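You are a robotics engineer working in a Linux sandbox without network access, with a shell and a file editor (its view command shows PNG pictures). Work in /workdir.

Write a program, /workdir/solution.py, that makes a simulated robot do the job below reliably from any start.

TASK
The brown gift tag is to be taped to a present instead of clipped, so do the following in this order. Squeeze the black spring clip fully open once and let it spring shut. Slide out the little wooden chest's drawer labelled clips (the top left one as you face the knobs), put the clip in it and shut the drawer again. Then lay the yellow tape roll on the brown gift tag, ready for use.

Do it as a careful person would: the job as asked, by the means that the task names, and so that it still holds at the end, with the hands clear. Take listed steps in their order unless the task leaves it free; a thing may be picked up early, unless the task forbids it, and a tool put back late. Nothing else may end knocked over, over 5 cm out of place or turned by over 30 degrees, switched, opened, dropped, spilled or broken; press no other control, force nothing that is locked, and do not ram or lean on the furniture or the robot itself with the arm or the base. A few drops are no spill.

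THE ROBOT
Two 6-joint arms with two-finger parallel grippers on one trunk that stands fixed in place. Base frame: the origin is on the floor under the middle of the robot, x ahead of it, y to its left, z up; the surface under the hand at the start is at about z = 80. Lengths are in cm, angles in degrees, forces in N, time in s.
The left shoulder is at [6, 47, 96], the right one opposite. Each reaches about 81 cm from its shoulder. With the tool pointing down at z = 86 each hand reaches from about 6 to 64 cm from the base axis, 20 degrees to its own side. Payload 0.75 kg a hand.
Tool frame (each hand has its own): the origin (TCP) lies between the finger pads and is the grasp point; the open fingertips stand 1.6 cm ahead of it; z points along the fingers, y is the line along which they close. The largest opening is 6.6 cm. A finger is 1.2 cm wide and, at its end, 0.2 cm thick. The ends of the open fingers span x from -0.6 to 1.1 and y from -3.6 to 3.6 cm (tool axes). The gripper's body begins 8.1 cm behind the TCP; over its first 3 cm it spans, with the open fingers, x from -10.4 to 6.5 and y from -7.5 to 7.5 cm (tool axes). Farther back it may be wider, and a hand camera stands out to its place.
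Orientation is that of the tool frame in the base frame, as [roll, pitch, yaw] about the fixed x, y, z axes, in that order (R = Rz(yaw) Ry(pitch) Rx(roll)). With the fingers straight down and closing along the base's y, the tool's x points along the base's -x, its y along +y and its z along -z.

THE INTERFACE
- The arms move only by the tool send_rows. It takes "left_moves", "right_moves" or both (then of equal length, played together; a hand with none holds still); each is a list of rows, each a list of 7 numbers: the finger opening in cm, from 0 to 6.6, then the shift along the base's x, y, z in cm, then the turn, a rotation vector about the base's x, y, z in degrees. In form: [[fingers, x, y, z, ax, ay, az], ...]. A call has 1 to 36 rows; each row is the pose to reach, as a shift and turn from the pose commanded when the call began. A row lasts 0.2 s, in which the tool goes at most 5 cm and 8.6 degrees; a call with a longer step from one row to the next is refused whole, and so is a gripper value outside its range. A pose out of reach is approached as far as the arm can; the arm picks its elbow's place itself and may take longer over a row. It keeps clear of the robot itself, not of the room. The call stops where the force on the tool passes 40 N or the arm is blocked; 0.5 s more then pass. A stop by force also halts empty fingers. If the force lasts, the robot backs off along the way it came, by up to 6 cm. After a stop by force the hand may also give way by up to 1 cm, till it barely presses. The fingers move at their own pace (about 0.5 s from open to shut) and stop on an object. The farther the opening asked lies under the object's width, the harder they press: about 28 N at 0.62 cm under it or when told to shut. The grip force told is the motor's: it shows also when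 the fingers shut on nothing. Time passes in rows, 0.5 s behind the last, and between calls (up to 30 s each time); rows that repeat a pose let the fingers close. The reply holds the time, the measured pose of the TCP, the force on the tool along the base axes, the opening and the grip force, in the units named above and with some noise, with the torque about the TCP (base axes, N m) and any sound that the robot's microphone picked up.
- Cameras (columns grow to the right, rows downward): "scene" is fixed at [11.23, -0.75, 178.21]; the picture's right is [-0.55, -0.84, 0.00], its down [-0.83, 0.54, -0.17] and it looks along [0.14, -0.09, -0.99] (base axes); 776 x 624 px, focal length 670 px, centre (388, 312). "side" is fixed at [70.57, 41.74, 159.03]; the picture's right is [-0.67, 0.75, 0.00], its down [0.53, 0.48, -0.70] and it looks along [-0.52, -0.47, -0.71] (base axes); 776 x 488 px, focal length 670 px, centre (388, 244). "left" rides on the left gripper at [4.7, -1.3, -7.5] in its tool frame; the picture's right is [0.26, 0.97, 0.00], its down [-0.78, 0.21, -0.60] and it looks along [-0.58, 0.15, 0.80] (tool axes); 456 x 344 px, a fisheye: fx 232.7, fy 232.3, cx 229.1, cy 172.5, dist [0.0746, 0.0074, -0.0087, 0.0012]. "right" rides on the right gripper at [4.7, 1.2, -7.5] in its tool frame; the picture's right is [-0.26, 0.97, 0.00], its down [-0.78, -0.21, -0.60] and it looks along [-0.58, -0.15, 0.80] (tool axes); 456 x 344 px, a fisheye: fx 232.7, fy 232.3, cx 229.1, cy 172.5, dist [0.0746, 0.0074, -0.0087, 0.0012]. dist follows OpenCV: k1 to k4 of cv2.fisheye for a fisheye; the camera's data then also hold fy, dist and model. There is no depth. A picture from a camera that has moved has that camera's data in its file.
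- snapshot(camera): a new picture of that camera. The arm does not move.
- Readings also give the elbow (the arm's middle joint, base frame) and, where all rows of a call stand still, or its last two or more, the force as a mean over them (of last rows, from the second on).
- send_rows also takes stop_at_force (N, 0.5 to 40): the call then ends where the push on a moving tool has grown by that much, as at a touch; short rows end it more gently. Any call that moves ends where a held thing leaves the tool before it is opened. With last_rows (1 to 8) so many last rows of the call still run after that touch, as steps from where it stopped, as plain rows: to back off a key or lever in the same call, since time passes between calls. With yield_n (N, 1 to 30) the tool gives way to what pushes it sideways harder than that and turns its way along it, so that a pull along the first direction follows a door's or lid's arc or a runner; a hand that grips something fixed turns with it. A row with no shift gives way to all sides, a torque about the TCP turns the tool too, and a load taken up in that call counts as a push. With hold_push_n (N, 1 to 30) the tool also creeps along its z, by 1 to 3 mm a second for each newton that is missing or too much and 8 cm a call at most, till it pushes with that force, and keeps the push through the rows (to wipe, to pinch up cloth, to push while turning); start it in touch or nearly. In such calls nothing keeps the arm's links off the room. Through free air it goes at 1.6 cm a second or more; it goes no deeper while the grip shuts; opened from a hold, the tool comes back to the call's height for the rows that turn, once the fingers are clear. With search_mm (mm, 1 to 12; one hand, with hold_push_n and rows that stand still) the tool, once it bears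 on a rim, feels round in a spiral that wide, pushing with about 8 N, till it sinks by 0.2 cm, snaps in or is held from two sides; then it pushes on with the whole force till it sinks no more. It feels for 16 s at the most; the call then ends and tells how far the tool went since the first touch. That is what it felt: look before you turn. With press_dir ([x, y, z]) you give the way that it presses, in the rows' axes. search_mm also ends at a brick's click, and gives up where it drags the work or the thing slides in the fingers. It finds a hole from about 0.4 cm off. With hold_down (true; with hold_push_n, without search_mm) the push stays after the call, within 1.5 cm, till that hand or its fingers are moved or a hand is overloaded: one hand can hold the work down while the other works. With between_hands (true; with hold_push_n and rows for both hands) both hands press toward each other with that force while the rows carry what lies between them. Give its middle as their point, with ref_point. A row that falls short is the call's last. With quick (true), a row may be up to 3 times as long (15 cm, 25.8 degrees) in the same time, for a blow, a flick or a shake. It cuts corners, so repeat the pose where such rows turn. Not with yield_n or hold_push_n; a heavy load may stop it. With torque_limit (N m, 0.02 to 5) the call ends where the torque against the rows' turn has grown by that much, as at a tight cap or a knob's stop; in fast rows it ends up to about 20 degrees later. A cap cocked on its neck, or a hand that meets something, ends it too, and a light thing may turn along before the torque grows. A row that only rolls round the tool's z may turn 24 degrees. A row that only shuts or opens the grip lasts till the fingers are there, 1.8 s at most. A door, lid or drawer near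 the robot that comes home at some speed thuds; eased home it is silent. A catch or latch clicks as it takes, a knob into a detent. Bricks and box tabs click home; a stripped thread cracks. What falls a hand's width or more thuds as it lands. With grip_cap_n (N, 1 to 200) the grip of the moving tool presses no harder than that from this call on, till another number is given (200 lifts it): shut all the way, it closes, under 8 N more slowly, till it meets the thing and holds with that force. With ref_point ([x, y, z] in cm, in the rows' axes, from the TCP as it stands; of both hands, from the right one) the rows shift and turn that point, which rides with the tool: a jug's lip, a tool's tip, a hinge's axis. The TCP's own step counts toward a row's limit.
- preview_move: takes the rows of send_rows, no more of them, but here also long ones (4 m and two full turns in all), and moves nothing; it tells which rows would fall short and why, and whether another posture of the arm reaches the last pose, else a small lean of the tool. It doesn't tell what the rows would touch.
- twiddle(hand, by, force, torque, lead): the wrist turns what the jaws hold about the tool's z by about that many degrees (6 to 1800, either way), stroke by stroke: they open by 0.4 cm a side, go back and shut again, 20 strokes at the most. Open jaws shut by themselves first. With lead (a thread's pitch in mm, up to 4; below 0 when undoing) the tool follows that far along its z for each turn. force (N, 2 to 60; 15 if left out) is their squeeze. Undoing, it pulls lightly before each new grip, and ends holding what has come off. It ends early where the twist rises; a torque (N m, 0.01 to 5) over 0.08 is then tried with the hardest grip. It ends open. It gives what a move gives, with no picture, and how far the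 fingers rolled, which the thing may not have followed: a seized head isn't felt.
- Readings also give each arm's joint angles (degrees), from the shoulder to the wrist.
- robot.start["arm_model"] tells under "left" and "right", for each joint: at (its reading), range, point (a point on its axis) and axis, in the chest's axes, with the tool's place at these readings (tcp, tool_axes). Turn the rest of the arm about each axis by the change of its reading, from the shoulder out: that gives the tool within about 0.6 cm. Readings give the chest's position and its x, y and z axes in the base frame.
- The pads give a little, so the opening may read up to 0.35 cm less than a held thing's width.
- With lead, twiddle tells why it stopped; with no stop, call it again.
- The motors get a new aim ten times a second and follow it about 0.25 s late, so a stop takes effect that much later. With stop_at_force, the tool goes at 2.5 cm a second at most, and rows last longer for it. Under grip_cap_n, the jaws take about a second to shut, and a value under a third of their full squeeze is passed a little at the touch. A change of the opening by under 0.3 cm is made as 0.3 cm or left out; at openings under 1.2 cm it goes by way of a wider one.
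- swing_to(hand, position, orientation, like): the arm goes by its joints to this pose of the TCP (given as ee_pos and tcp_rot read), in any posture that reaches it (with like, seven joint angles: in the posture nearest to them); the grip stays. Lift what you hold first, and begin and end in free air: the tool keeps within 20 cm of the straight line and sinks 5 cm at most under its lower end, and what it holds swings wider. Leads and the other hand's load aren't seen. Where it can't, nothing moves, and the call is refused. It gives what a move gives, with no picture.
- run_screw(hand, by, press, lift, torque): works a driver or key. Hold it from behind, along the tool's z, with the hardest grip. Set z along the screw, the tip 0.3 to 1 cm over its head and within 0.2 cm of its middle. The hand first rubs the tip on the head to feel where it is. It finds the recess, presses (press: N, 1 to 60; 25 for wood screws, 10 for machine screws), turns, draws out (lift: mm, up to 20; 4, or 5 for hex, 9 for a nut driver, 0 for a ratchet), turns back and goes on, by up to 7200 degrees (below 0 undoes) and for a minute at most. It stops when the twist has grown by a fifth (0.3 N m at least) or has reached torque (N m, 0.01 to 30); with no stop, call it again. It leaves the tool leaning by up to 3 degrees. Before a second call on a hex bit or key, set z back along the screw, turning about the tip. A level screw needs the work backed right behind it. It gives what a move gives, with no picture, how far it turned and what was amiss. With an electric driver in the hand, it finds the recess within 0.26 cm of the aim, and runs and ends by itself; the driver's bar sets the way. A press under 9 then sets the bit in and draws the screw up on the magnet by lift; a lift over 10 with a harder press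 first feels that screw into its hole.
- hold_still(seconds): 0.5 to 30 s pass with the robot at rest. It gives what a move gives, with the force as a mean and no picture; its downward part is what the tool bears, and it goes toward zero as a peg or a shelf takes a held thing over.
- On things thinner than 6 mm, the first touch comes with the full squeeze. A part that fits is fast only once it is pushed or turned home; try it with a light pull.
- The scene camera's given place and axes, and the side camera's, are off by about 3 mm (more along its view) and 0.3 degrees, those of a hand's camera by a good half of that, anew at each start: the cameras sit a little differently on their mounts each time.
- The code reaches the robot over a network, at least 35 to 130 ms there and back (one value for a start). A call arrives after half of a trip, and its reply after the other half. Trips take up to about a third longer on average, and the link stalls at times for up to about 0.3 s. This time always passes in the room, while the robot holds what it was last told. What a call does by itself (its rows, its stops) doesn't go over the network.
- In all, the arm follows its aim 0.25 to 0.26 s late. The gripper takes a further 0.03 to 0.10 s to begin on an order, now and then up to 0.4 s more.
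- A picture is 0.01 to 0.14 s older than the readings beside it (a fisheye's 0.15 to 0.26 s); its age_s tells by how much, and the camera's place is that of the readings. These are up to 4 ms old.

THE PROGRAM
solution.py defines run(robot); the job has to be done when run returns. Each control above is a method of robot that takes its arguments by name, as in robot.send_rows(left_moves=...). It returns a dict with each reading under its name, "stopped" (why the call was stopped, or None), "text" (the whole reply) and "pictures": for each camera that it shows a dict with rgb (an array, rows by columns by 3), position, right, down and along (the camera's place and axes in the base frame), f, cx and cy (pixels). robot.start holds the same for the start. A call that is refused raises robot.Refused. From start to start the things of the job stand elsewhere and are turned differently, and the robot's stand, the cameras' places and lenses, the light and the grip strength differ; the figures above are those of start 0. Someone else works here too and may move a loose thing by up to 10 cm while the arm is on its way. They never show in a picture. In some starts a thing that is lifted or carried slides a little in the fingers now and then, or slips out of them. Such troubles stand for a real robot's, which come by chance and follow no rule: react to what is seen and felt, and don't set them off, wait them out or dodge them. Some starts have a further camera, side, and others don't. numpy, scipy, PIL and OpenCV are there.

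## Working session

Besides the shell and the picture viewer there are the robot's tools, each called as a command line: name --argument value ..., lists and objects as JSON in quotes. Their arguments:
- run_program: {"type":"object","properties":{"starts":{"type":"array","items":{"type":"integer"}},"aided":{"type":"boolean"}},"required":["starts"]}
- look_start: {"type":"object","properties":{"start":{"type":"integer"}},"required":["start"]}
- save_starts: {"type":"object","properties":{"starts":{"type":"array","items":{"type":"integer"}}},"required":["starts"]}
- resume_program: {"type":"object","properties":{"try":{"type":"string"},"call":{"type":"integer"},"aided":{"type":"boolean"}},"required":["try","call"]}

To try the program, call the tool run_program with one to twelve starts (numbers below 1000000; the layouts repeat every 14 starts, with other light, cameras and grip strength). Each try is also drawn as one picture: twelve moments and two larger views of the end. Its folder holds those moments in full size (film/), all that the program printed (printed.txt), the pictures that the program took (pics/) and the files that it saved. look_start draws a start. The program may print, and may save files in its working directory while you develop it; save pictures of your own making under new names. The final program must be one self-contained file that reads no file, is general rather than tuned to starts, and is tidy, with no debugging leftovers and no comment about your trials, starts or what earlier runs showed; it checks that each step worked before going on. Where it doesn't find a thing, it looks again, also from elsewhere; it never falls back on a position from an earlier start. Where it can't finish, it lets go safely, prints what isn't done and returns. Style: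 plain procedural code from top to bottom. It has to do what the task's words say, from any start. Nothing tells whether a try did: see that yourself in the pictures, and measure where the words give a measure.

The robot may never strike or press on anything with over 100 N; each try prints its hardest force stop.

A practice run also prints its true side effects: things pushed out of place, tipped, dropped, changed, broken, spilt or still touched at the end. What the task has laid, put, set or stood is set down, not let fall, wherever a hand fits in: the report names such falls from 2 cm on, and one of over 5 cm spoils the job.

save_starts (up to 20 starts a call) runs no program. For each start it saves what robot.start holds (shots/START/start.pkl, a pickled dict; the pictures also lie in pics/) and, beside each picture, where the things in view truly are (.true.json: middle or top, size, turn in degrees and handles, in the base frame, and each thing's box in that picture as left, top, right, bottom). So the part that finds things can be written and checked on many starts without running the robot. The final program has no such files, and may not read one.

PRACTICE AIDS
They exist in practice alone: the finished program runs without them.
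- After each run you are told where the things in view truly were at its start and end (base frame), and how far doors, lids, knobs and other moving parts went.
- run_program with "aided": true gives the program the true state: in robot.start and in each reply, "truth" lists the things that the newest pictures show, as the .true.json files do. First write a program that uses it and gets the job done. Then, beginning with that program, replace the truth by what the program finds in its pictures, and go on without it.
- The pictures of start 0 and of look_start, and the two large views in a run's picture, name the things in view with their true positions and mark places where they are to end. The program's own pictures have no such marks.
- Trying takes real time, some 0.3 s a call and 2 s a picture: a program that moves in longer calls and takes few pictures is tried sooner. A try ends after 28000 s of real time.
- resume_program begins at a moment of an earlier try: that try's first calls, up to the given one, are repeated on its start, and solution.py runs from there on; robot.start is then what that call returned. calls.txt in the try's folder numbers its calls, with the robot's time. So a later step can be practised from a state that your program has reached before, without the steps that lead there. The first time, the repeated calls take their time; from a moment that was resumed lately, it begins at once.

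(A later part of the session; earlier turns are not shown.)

run_program --starts '[109,111,118,123,125,132]'

```text
start 109: the program ran to its end; ended at 246 s after 132 calls; force stops 0; side effects: none; picture: runs/022_start109/film.png
truly, at the start (base frame, cm): spring clip jaw middle [29.1, 16.0, 81.2], turned to -0.0 degrees (shut 0.0, open 28.0); clips drawer middle [56.6, 0.8, 90.9], slid to 0.0 (shut 0.0, open 10.5); spring clip middle [29.1, 16.0, 80.6], turned -90.0 degrees; yellow paper tape roll middle [23.8, -6.9, 80.7], turned 12.0 degrees; kraft gift tag middle [29.0, 16.0, 80.0], turned -90.0 degrees; buttons drawer middle [56.6, -10.0, 90.9], slid to 0.0 (shut 0.0, open 10.5); thread drawer middle [56.6, -20.8, 90.9], slid to 0.0 (shut 0.0, open 10.5); little drawer chest middle [59.0, -10.0, 88.2], turned -90.0 degrees; magnets drawer middle [56.6, -10.0, 83.0], slid to 0.0 (shut 0.0, open 10.5); scrap dish middle [52.5, 13.5, 81.5], turned -90.0 degrees; blocks drawer middle [56.6, 0.8, 83.0], slid to 0.0 (shut 0.0, open 10.5); masks drawer middle [56.6, -20.8, 83.0], slid to 0.0 (shut 0.0, open 10.5)
truly, at the end (base frame, cm): spring clip jaw middle [57.1, -0.6, 90.2], turned to -0.0 degrees (shut 0.0, open 28.0); clips drawer middle [56.5, 0.7, 90.9], slid to -0.0 (shut 0.0, open 10.5); spring clip middle [57.1, -0.6, 89.6], turned -105.0 degrees; yellow paper tape roll middle [28.8, 16.2, 80.8], turned 23.0 degrees; kraft gift tag middle [29.0, 16.0, 80.0], turned -90.0 degrees; wiping cloth middle [34.3, -37.7, 80.3], its own corners [[23.6, -28.0, 80.4], [24.4, -47.7, 80.3], [44.3, -47.0, 80.3], [43.5, -27.3, 80.4]], 100% lying open; thread drawer middle [56.6, -20.8, 90.9], slid to 0.0 (shut 0.0, open 10.5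); leaf card middle [58.0, 46.1, 80.2], turned -80.0 degrees; bent tweezers middle [57.7, 28.3, 81.0], turned 7.0 degrees; tweezers leg middle [57.3, 28.9, 80.7], turned to -0.0 degrees (shut 0.0, open 4.0); masks drawer middle [56.6, -20.8, 83.0], slid to 0.0 (shut 0.0, open 10.5)
truly, parts that move: spring clip jaw turns from 0 (shut) to 28 (open) degrees: -0 at the start, -0 to 28 on the way, -0 at the end; clips drawer slides from 0 (shut) to 105 (open) mm: 0 at the start, 0 to 101.7 on the way, -0 at the end; buttons drawer slides from 0 (shut) to 105 (open) mm: 0 at the start, 0 to 0 on the way, 0 at the end; thread drawer slides from 0 (shut) to 105 (open) mm: 0 at the start, 0 to 0 on the way, 0 at the end; magnets drawer slides from 0 (shut) to 105 (open) mm: 0 at the start, 0 to 0 on the way, 0 at the end; blocks drawer slides from 0 (shut) to 105 (open) mm: 0 at the start, 0 to 0 on the way, 0 at the end; masks drawer slides from 0 (shut) to 105 (open) mm: 0 at the start, 0 to 0 on the way, 0 at the end; tweezers leg turns from 0 (shut) to 4 (open) degrees: -0 at the start, -0 to -0 on the way, -0 at the end
The job is done.
cpu 20 s, 133 calls

start 111: the program ran to its end; ended at 270 s after 148 calls; force stops 0; side effects: none; picture: runs/022_start111/film.png
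truly, at the start (base frame, cm): spring clip jaw middle [34.1, 21.0, 81.2], turned to -0.0 degrees (shut 0.0, open 28.0); clips drawer middle [61.6, 5.8, 90.9], slid to 0.0 (shut 0.0, open 10.5); spring clip middle [34.1, 21.0, 80.6], turned -90.0 degrees; yellow paper tape roll middle [50.0, -5.9, 80.7], turned 120.0 degrees; kraft gift tag middle [34.0, 21.0, 80.0], turned -90.0 degrees; wiping cloth middle [39.3, -32.7, 80.3], its own corners [[28.6, -23.0, 80.4], [29.4, -42.7, 80.3], [49.3, -42.0, 80.3], [48.5, -22.3, 80.4]], 100% lying open
truly, at the end (base frame, cm): spring clip jaw middle [61.8, 4.7, 90.2], turned to -0.0 degrees (shut 0.0, open 28.0); clips drawer middle [61.6, 5.8, 90.9], slid to 0.01 (shut 0.0, open 10.5); spring clip middle [61.8, 4.7, 89.6], turned -104.0 degrees; yellow paper tape roll middle [33.8, 20.9, 80.8], turned 143.0 degrees; kraft gift tag middle [34.0, 21.0, 80.0], turned -90.0 degrees; wiping cloth middle [39.3, -32.7, 80.3], its own corners [[28.6, -23.0, 80.4], [29.4, -42.7, 80.3], [49.3, -42.0, 80.3], [48.5, -22.3, 80.4]], 100% lying open; big acorn mask middle [57.2, 52.5, 80.2], turned -80.0 degrees; slim acorn mask middle [59.7, 51.8, 80.2], turned -80.0 degrees; round acorn mask middle [60.9, 50.1, 80.2], turned -80.0 degrees; bent tweezers middle [62.7, 33.3, 81.0], turned 7.0 degrees; tweezers leg middle [62.3, 33.9, 80.7], turned to -0.0 degrees (shut 0.0, open 4.0)
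truly, parts that move: spring clip jaw turns from 0 (shut) to 28 (open) degrees: -0 at the start, -0 to 28 on the way, -0 at the end; clips drawer slides from 0 (shut) to 105 (open) mm: 0 at the start, 0 to 102.7 on the way, 0.1 at the end; buttons drawer slides from 0 (shut) to 105 (open) mm: 0 at the start, 0 to 0 on the way, 0 at the end; thread drawer slides from 0 (shut) to 105 (open) mm: 0 at the start, 0 to 0 on the way, 0 at the end; magnets drawer slides from 0 (shut) to 105 (open) mm: 0 at the start, 0 to 0 on the way, 0 at the end; masks drawer slides from 0 (shut) to 105 (open) mm: 0 at the start, 0 to 0 on the way, 0 at the end; blocks drawer slides from 0 (shut) to 105 (open) mm: 0 at the start, 0 to 0 on the way, 0 at the end; tweezers leg turns from 0 (shut) to 4 (open) degrees: -0 at the start, -0 to -0 on the way, -0 at the end
The job is done.
cpu 21 s, 149 calls

start 118: the program ran to its end; ended at 249 s after 134 calls; force stops 0; side effects: none; picture: runs/022_start118/film.png
truly, at the start (base frame, cm): spring clip jaw middle [34.1, 16.0, 81.2], turned to -0.0 degrees (shut 0.0, open 28.0); clips drawer middle [61.6, 0.8, 90.9], slid to 0.0 (shut 0.0, open 10.5); spring clip middle [34.1, 16.0, 80.6], turned -90.0 degrees; yellow paper tape roll middle [29.1, -11.6, 80.7], turned -164.0 degrees; kraft gift tag middle [34.0, 16.0, 80.0], turned -90.0 degrees; buttons drawer middle [61.6, -10.0, 90.9], slid to 0.0 (shut 0.0, open 10.5); scrap dish middle [57.5, 13.5, 81.5], turned -90.0 degrees; thread drawer middle [61.6, -20.8, 90.9], slid to 0.0 (shut 0.0, open 10.5)
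truly, at the end (base frame, cm): spring clip jaw middle [62.4, -0.5, 90.2], turned to -0.0 degrees (shut 0.0, open 28.0); clips drawer middle [61.5, 0.8, 90.9], slid to -0.0 (shut 0.0, open 10.5); spring clip middle [62.4, -0.5, 89.6], turned -74.0 degrees; yellow paper tape roll middle [33.7, 15.9, 80.8], turned -144.0 degrees; kraft gift tag middle [34.0, 16.0, 80.0], turned -90.0 degrees; wiping cloth middle [39.3, -37.7, 80.3], its own corners [[28.6, -28.0, 80.4], [29.4, -47.7, 80.3], [49.3, -47.0, 80.3], [48.5, -27.3, 80.4]], 100% lying open; big acorn mask middle [57.2, 47.5, 80.2], turned -80.0 degrees; thread drawer middle [61.5, -20.7, 90.9], slid to 0.0 (shut 0.0, open 10.5); leaf card middle [63.0, 46.1, 80.2], turned -80.0 degrees; beech leaf mask middle [63.4, 43.2, 80.2], turned -80.0 degrees
truly, parts that move: spring clip jaw turns from 0 (shut) to 28 (open) degrees: -0 at the start, -0 to 28 on the way, -0 at the end; clips drawer slides from 0 (shut) to 105 (open) mm: 0 at the start, 0 to 105 on the way, -0 at the end; buttons drawer slides from 0 (shut) to 105 (open) mm: 0 at the start, 0 to 0 on the way, 0 at the end; thread drawer slides from 0 (shut) to 105 (open) mm: 0 at the start, 0 to 0 on the way, 0 at the end; blocks drawer slides from 0 (shut) to 105 (open) mm: 0 at the start, 0 to 0 on the way, 0 at the end; magnets drawer slides from 0 (shut) to 105 (open) mm: 0 at the start, 0 to 0 on the way, 0 at the end; masks drawer slides from 0 (shut) to 105 (open) mm: 0 at the start, 0 to 0 on the way, 0 at the end; tweezers leg turns from 0 (shut) to 4 (open) degrees: -0 at the start, -0 to -0 on the way, -0 at the end
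The job is done.
cpu 21 s, 135 calls

start 123: the program ran to its end; ended at 240 s after 132 calls; force stops 0; side effects: none; picture: runs/022_start123/film.png
truly, at the start (base frame, cm): spring clip jaw middle [29.1, 16.0, 81.2], turned to -0.0 degrees (shut 0.0, open 28.0); clips drawer middle [56.6, 0.8, 90.9], slid to 0.0 (shut 0.0, open 10.5); spring clip middle [29.1, 16.0, 80.6], turned -90.0 degrees; yellow paper tape roll middle [23.8, -6.9, 80.7], turned 12.0 degrees; kraft gift tag middle [29.0, 16.0, 80.0], turned -90.0 degrees; buttons drawer middle [56.6, -10.0, 90.9], slid to 0.0 (shut 0.0, open 10.5); thread drawer middle [56.6, -20.8, 90.9], slid to 0.0 (shut 0.0, open 10.5); scrap dish middle [52.5, 13.5, 81.5], turned -90.0 degrees; little drawer chest middle [59.0, -10.0, 88.2], turned -90.0 degrees; magnets drawer middle [56.6, -10.0, 83.0], slid to 0.0 (shut 0.0, open 10.5); blocks drawer middle [56.6, 0.8, 83.0], slid to 0.0 (shut 0.0, open 10.5); bent tweezers middle [57.7, 28.3, 81.0], turned 7.0 degrees; masks drawer middle [56.6, -20.8, 83.0], slid to 0.0 (shut 0.0, open 10.5); tweezers leg middle [57.3, 28.9, 80.7], turned to -0.0 degrees (shut 0.0, open 4.0)
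truly, at the end (base frame, cm): spring clip jaw middle [61.7, -0.6, 90.2], turned to -0.0 degrees (shut 0.0, open 28.0); clips drawer middle [56.6, 0.8, 90.9], slid to -0.0 (shut 0.0, open 10.5); spring clip middle [61.7, -0.6, 89.6], turned -104.0 degrees; yellow paper tape roll middle [29.2, 15.9, 80.8], turned 23.0 degrees; kraft gift tag middle [29.2, 16.0, 80.0], turned -90.0 degrees; wiping cloth middle [34.3, -37.7, 80.3], its own corners [[23.6, -28.0, 80.4], [24.4, -47.7, 80.3], [44.3, -47.0, 80.3], [43.5, -27.3, 80.4]], 100% lying open; thread drawer middle [56.5, -20.7, 90.9], slid to 0.0 (shut 0.0, open 10.5); leaf card middle [58.0, 46.1, 80.2], turned -80.0 degrees; bent tweezers middle [57.7, 28.3, 81.0], turned 7.0 degrees; tweezers leg middle [57.3, 28.9, 80.7], turned to -0.0 degrees (shut 0.0, open 4.0); masks drawer middle [56.5, -20.7, 83.0], slid to 0.0 (shut 0.0, open 10.5)
truly, parts that move: spring clip jaw turns from 0 (shut) to 28 (open) degrees: -0 at the start, -0 to 28 on the way, -0 at the end; clips drawer slides from 0 (shut) to 105 (open) mm: 0 at the start, 0 to 101.2 on the way, -0 at the end; buttons drawer slides from 0 (shut) to 105 (open) mm: 0 at the start, 0 to 0 on the way, 0 at the end; thread drawer slides from 0 (shut) to 105 (open) mm: 0 at the start, 0 to 0 on the way, 0 at the end; magnets drawer slides from 0 (shut) to 105 (open) mm: 0 at the start, 0 to 0 on the way, 0 at the end; blocks drawer slides from 0 (shut) to 105 (open) mm: 0 at the start, 0 to 0 on the way, 0 at the end; masks drawer slides from 0 (shut) to 105 (open) mm: 0 at the start, 0 to 0 on the way, 0 at the end; tweezers leg turns from 0 (shut) to 4 (open) degrees: -0 at the start, -0 to -0 on the way, -0 at the end
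The job is done.
cpu 20 s, 133 calls

start 125: the program ran to its end; ended at 267 s after 150 calls; force stops 0; side effects: none; picture: runs/022_start125/film.png
truly, at the start (base frame, cm): spring clip jaw middle [34.1, 21.0, 81.2], turned to -0.0 degrees (shut 0.0, open 28.0); clips drawer middle [61.6, 5.8, 90.9], slid to 0.0 (shut 0.0, open 10.5); spring clip middle [34.1, 21.0, 80.6], turned -90.0 degrees; yellow paper tape roll middle [50.0, -5.9, 80.7], turned 120.0 degrees; kraft gift tag middle [34.0, 21.0, 80.0], turned -90.0 degrees; wiping cloth middle [39.3, -32.7, 80.3], its own corners [[28.6, -23.0, 80.4], [29.4, -42.7, 80.3], [49.3, -42.0, 80.3], [48.5, -22.3, 80.4]], 100% lying open; scrap dish middle [57.5, 18.5, 81.5], turned -90.0 degrees; buttons drawer middle [61.6, -5.0, 90.9], slid to 0.0 (shut 0.0, open 10.5)
truly, at the end (base frame, cm): spring clip jaw middle [61.7, 4.5, 90.2], turned to -0.0 degrees (shut 0.0, open 28.0); clips drawer middle [61.6, 5.7, 90.9], slid to -0.0 (shut 0.0, open 10.5); spring clip middle [61.7, 4.5, 89.6], turned -103.0 degrees; yellow paper tape roll middle [33.9, 21.1, 80.8], turned 120.0 degrees; kraft gift tag middle [34.1, 21.0, 80.0], turned -90.0 degrees; wiping cloth middle [39.3, -32.7, 80.3], its own corners [[28.6, -23.0, 80.4], [29.4, -42.7, 80.3], [49.3, -42.0, 80.3], [48.5, -22.3, 80.4]], 100% lying open; bent tweezers middle [62.7, 33.3, 81.0], turned 7.0 degrees; tweezers leg middle [62.3, 33.9, 80.7], turned to -0.0 degrees (shut 0.0, open 4.0)
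truly, parts that move: spring clip jaw turns from 0 (shut) to 28 (open) degrees: -0 at the start, -0 to 28 on the way, -0 at the end; clips drawer slides from 0 (shut) to 105 (open) mm: 0 at the start, 0 to 98.4 on the way, -0 at the end; buttons drawer slides from 0 (shut) to 105 (open) mm: 0 at the start, 0 to 0 on the way, 0 at the end; tweezers leg turns from 0 (shut) to 4 (open) degrees: -0 at the start, -0 to -0 on the way, -0 at the end; thread drawer slides from 0 (shut) to 105 (open) mm: 0 at the start, 0 to 0.1 on the way, 0.1 at the end; magnets drawer slides from 0 (shut) to 105 (open) mm: 0 at the start, 0 to 0 on the way, 0 at the end; masks drawer slides from 0 (shut) to 105 (open) mm: 0 at the start, 0 to 0 on the way, 0 at the end; blocks drawer slides from 0 (shut) to 105 (open) mm: 0 at the start, 0 to 0 on the way, 0 at the end
The job is done.
cpu 21 s, 151 calls

start 132: the program ran to its end; ended at 240 s after 134 calls; force stops 0; side effects: none; picture: runs/022_start132/film.png
truly, at the start (base frame, cm): spring clip jaw middle [34.1, 16.0, 81.2], turned to -0.0 degrees (shut 0.0, open 28.0); clips drawer middle [61.6, 0.8, 90.9], slid to 0.0 (shut 0.0, open 10.5); spring clip middle [34.1, 16.0, 80.6], turned -90.0 degrees; yellow paper tape roll middle [29.1, -11.6, 80.7], turned -164.0 degrees; kraft gift tag middle [34.0, 16.0, 80.0], turned -90.0 degrees; buttons drawer middle [61.6, -10.0, 90.9], slid to 0.0 (shut 0.0, open 10.5); thread drawer middle [61.6, -20.8, 90.9], slid to 0.0 (shut 0.0, open 10.5); scrap dish middle [57.5, 13.5, 81.5], turned -90.0 degrees
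truly, at the end (base frame, cm): spring clip jaw middle [62.6, -0.9, 90.2], turned to -0.0 degrees (shut 0.0, open 28.0); clips drawer middle [61.6, 0.8, 90.9], slid to -0.0 (shut 0.0, open 10.5); spring clip middle [62.6, -0.9, 89.6], turned -92.0 degrees; yellow paper tape roll middle [33.8, 16.2, 80.8], turned -144.0 degrees; kraft gift tag middle [34.0, 16.0, 80.0], turned -90.0 degrees; wiping cloth middle [39.3, -37.7, 80.3], its own corners [[28.6, -28.0, 80.4], [29.4, -47.7, 80.3], [49.3, -47.0, 80.3], [48.5, -27.3, 80.4]], 100% lying open; big acorn mask middle [57.2, 47.5, 80.2], turned -80.0 degrees; slim acorn mask middle [59.7, 46.8, 80.2], turned -80.0 degrees; round acorn mask middle [60.9, 45.1, 80.2], turned -80.0 degrees; thread drawer middle [61.6, -20.8, 90.9], slid to 0.0 (shut 0.0, open 10.5); leaf card middle [63.0, 46.1, 80.2], turned -80.0 degrees
truly, parts that move: spring clip jaw turns from 0 (shut) to 28 (open) degrees: -0 at the start, -0 to 28 on the way, -0 at the end; clips drawer slides from 0 (shut) to 105 (open) mm: 0 at the start, 0 to 103.6 on the way, -0 at the end; buttons drawer slides from 0 (shut) to 105 (open) mm: 0 at the start, 0 to 0 on the way, 0 at the end; thread drawer slides from 0 (shut) to 105 (open) mm: 0 at the start, 0 to 0 on the way, 0 at the end; blocks drawer slides from 0 (shut) to 105 (open) mm: 0 at the start, 0 to 0 on the way, -0 at the end; magnets drawer slides from 0 (shut) to 105 (open) mm: 0 at the start, 0 to 0 on the way, 0 at the end; masks drawer slides from 0 (shut) to 105 (open) mm: 0 at the start, 0 to 0 on the way, 0 at the end; tweezers leg turns from 0 (shut) to 4 (open) degrees: -0 at the start, -0 to -0 on the way, -0 at the end
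The job is done.
cpu 20 s, 135 calls
```

```bash
cd /workdir && for r in 022_start123 020_start100 021_start113; do echo == $r; grep -A14 "in drawer" runs/$r/trace.txt | cut -c1-150 | sed 's/  */ /g' | grep -v "travel"; grep -A40 "in drawer" runs/$r/trace.txt | grep "fit stow_clip" | sed 's/  */ /g'; done; ls runs/022_start123/film runs/022_start123/pics
```

```text
== 022_start123
 80 in drawer [46.8 0.06 91.54] [ 0.23 -0.15 -0.96] room 0.4178591994487961
 84 go lower left to [46.11 0.51 94.43] calls 1 miss [ 0.02 -0.17 0.05 -0.4 -0.36 -0.07]
 86 go lower left to [46.57 0.21 92.5 ] calls 2 miss [ 0.14 -0.12 0.23 -0.29 -0.29 -0.01]
 87 move lower left to [46.8 0.06 91.54] miss [-0.11 0.07 0.03 0.04 0.14 0.29] F [-8.4, 10.8, 0.2]
 87 go lower left to [46.8 0.06 91.54] calls 0 miss [-0.11 0.07 0.03 0.04 0.14 0.29]
 88 grip lower left 3.7600000000000002 200 -> 3.75 0.0 []
 89 go withdraw left to [45.1 1.15 98.29] calls 1 miss [ 0.06 -0.07 -0.12 0.07 -0.21 0.1 ]
 90 grip withdraw left 6.6 200 -> 6.57 0.1 []
 92 fit stow_clip clip 0.95 [ 46.55 -0.08 89.13 -0.38 -0.02 -13.43]
 92 fit stow_clip clip 0.83 [ 47.92 -0.35 91.35 -120.72 15.2 121.4 ]
 92 fit stow_clip clip 0.95 [ 46.55 -0.08 89.13 -0.38 -0.02 -13.43]
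 92 fit stow_clip clip 0.83 [ 47.92 -0.35 91.35 -120.72 15.2 121.4 ]
== 020_start100
 81 in drawer [52.63 4.89 91.52] [ 0.26 -0.17 -0.95] room 0.3887483115802314
 88 go lower left to [52.37 5.05 92.48] calls 2 miss [ 0.06 0.07 0.02 0.08 -0.17 0.11]
 89 move lower left to [52.63 4.89 91.52] miss [-0.04 0.08 0.24 -0.21 -0.11 -0.34] F [-8.6, 6.6, 1.7]
 89 go lower left to [52.63 4.89 91.52] calls 0 miss [-0.04 0.08 0.24 -0.21 -0.11 -0.34]
 90 grip lower left 3.77 200 -> 3.78 0.1 []
 91 go withdraw left to [50.77 6.19 98.36] calls 1 miss [ 0.17 0.25 -0.56 0.24 0.62 0.32]
 92 grip withdraw left 6.6 200 -> 6.56 0.0 []
 94 fit stow_clip clip 0.91 [51.28 5.29 88.85 -0.19 -0.02 5.94]
 94 fit stow_clip clip 0.48 [ 52.61 4.78 91.42 -118.45 5.04 123.21]
 94 fit stow_clip clip 0.91 [51.28 5.29 88.85 -0.19 -0.02 5.94]
 94 fit stow_clip clip 0.48 [ 52.61 4.78 91.42 -118.45 5.04 123.21]
== 021_start113
 86 in drawer [47.11 6.07 91.41] [ 0.11 -0.06 -0.99] room 0.689736740392176
 94 go lower left to [47.01 6.13 92.4 ] calls 2 miss [ 0.01 0.03 -0.05 -0.23 -0.19 -0.35]
 95 move lower left to [47.11 6.07 91.41] miss [-0.13 0.07 -0.04 0.47 0.44 0.12] F [-3.7, 3.7, 4.5]
 95 go lower left to [47.11 6.07 91.41] calls 0 miss [-0.13 0.07 -0.04 0.47 0.44 0.12]
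 96 grip lower left 3.7600000000000002 200 -> 3.76 0.1 []
 97 go withdraw left to [46.24 6.29 97.99] calls 1 miss [ 0.07 0.07 0.35 -0.24 -0.35 0.4 ]
 98 grip withdraw left 6.6 200 -> 6.56 0.0 []
100 fit stow_clip clip 0.97 [46.5 6.44 88.9 0.54 -0.09 14.34]
100 fit stow_clip clip 0.77 [ 48.05 6.46 91.48 121.91 16.56 -126.46]
100 fit stow_clip clip 0.97 [46.5 6.44 88.9 0.54 -0.09 14.34]
100 fit stow_clip clip 0.77 [ 48.05 6.46 91.48 121.91 16.56 -126.46]
runs/022_start123/film:
00_0s.png
01_21s.png
02_40s.png
03_60s.png
04_76s.png
05_96s.png
06_116s.png
07_140s.png
08_169s.png
09_203s.png
10_227s.png
11_240s.png

runs/022_start123/pics:
000_left.json
000_left.png
000_right.json
000_right.png
000_scene.json
000_scene.png
000_side.json
000_side.png
004_right.json
004_right.png
005_right.json
005_right.png
007_right.json
007_right.png
010_right.json
010_right.png
012_right.json
012_right.png
016_left.json
016_left.png
017_left.json
017_left.png
020_left.json
020_left.png
022_left.json
022_left.png
025_left.json
025_left.png
028_scene.json
028_scene.png
032_left.json
032_left.png
034_left.json
034_left.png
045_right.json
045_right.png
048_right.json
048_right.png
051_right.json
051_right.png
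073_left.json
073_left.png
075_left.json
075_left.png
090_left.json
090_left.png
094_left.json
094_left.png
096_left.json
096_left.png
116_scene.json
116_scene.png
119_left.json
119_left.png
121_left.json
121_left.png
134_left.json
134_left.png
136_scene.json
136_scene.png
137_scene.json
137_scene.png
140_left.json
140_left.png
142_left.json
142_left.png
150_left.json
150_left.png
161_scene.json
161_scene.png
```

View /workdir/runs/022_start123/film.png

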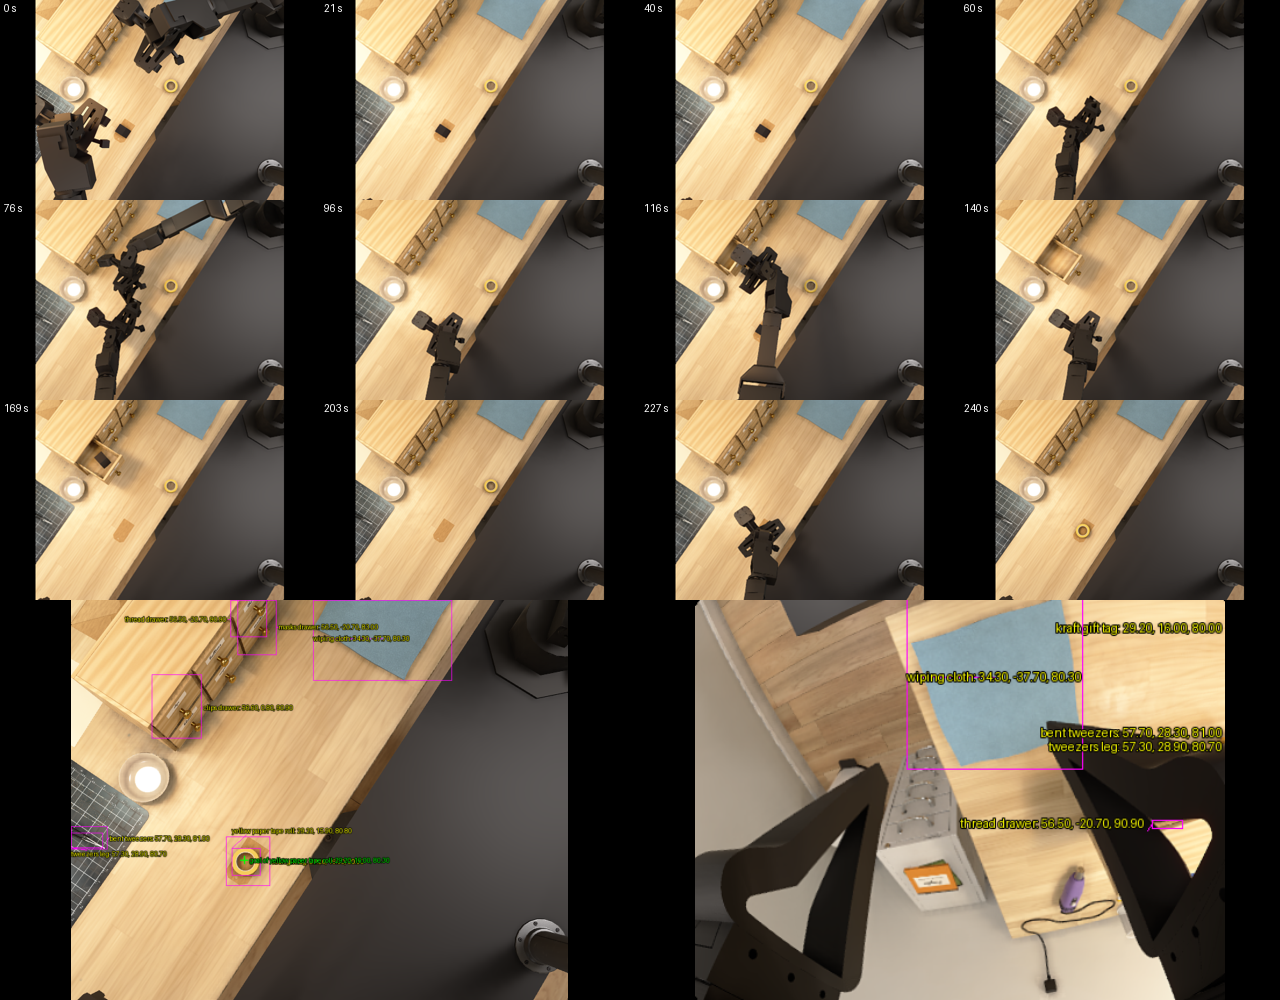

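```bash
cd /workdir && cp -r src dev/src_v3 && cat src/*.py > solution.py && python -m py_compile solution.py && wc -l solution.py && tail -c 300 solution.py | cat -A | tail -3 && grep -n "open(\|pickle\|truth\|import" solution.py; grep -n -B3 "^# -----" solution.py | grep -c '^[0-9]*-$'; md5sum solution.py
```

```text
1122 solution.py
    except (Setback, robot.Refused) as trouble:$
        print(f"While clearing the hands: {trouble}.")$
    print("Not done: " + ", ".join(name for _, name in jobs) + "." if jobs else "The job is done.")$
7:import itertools
9:import cv2
10:import numpy as np
11:from numpy.linalg import inv, norm
12:from scipy.ndimage import map_coordinates
13:from scipy.optimize import least_squares
14:from scipy.spatial.transform import Rotation
22
30ed6bc1cb9fc2f56c704a3ab953b011  solution.py
```

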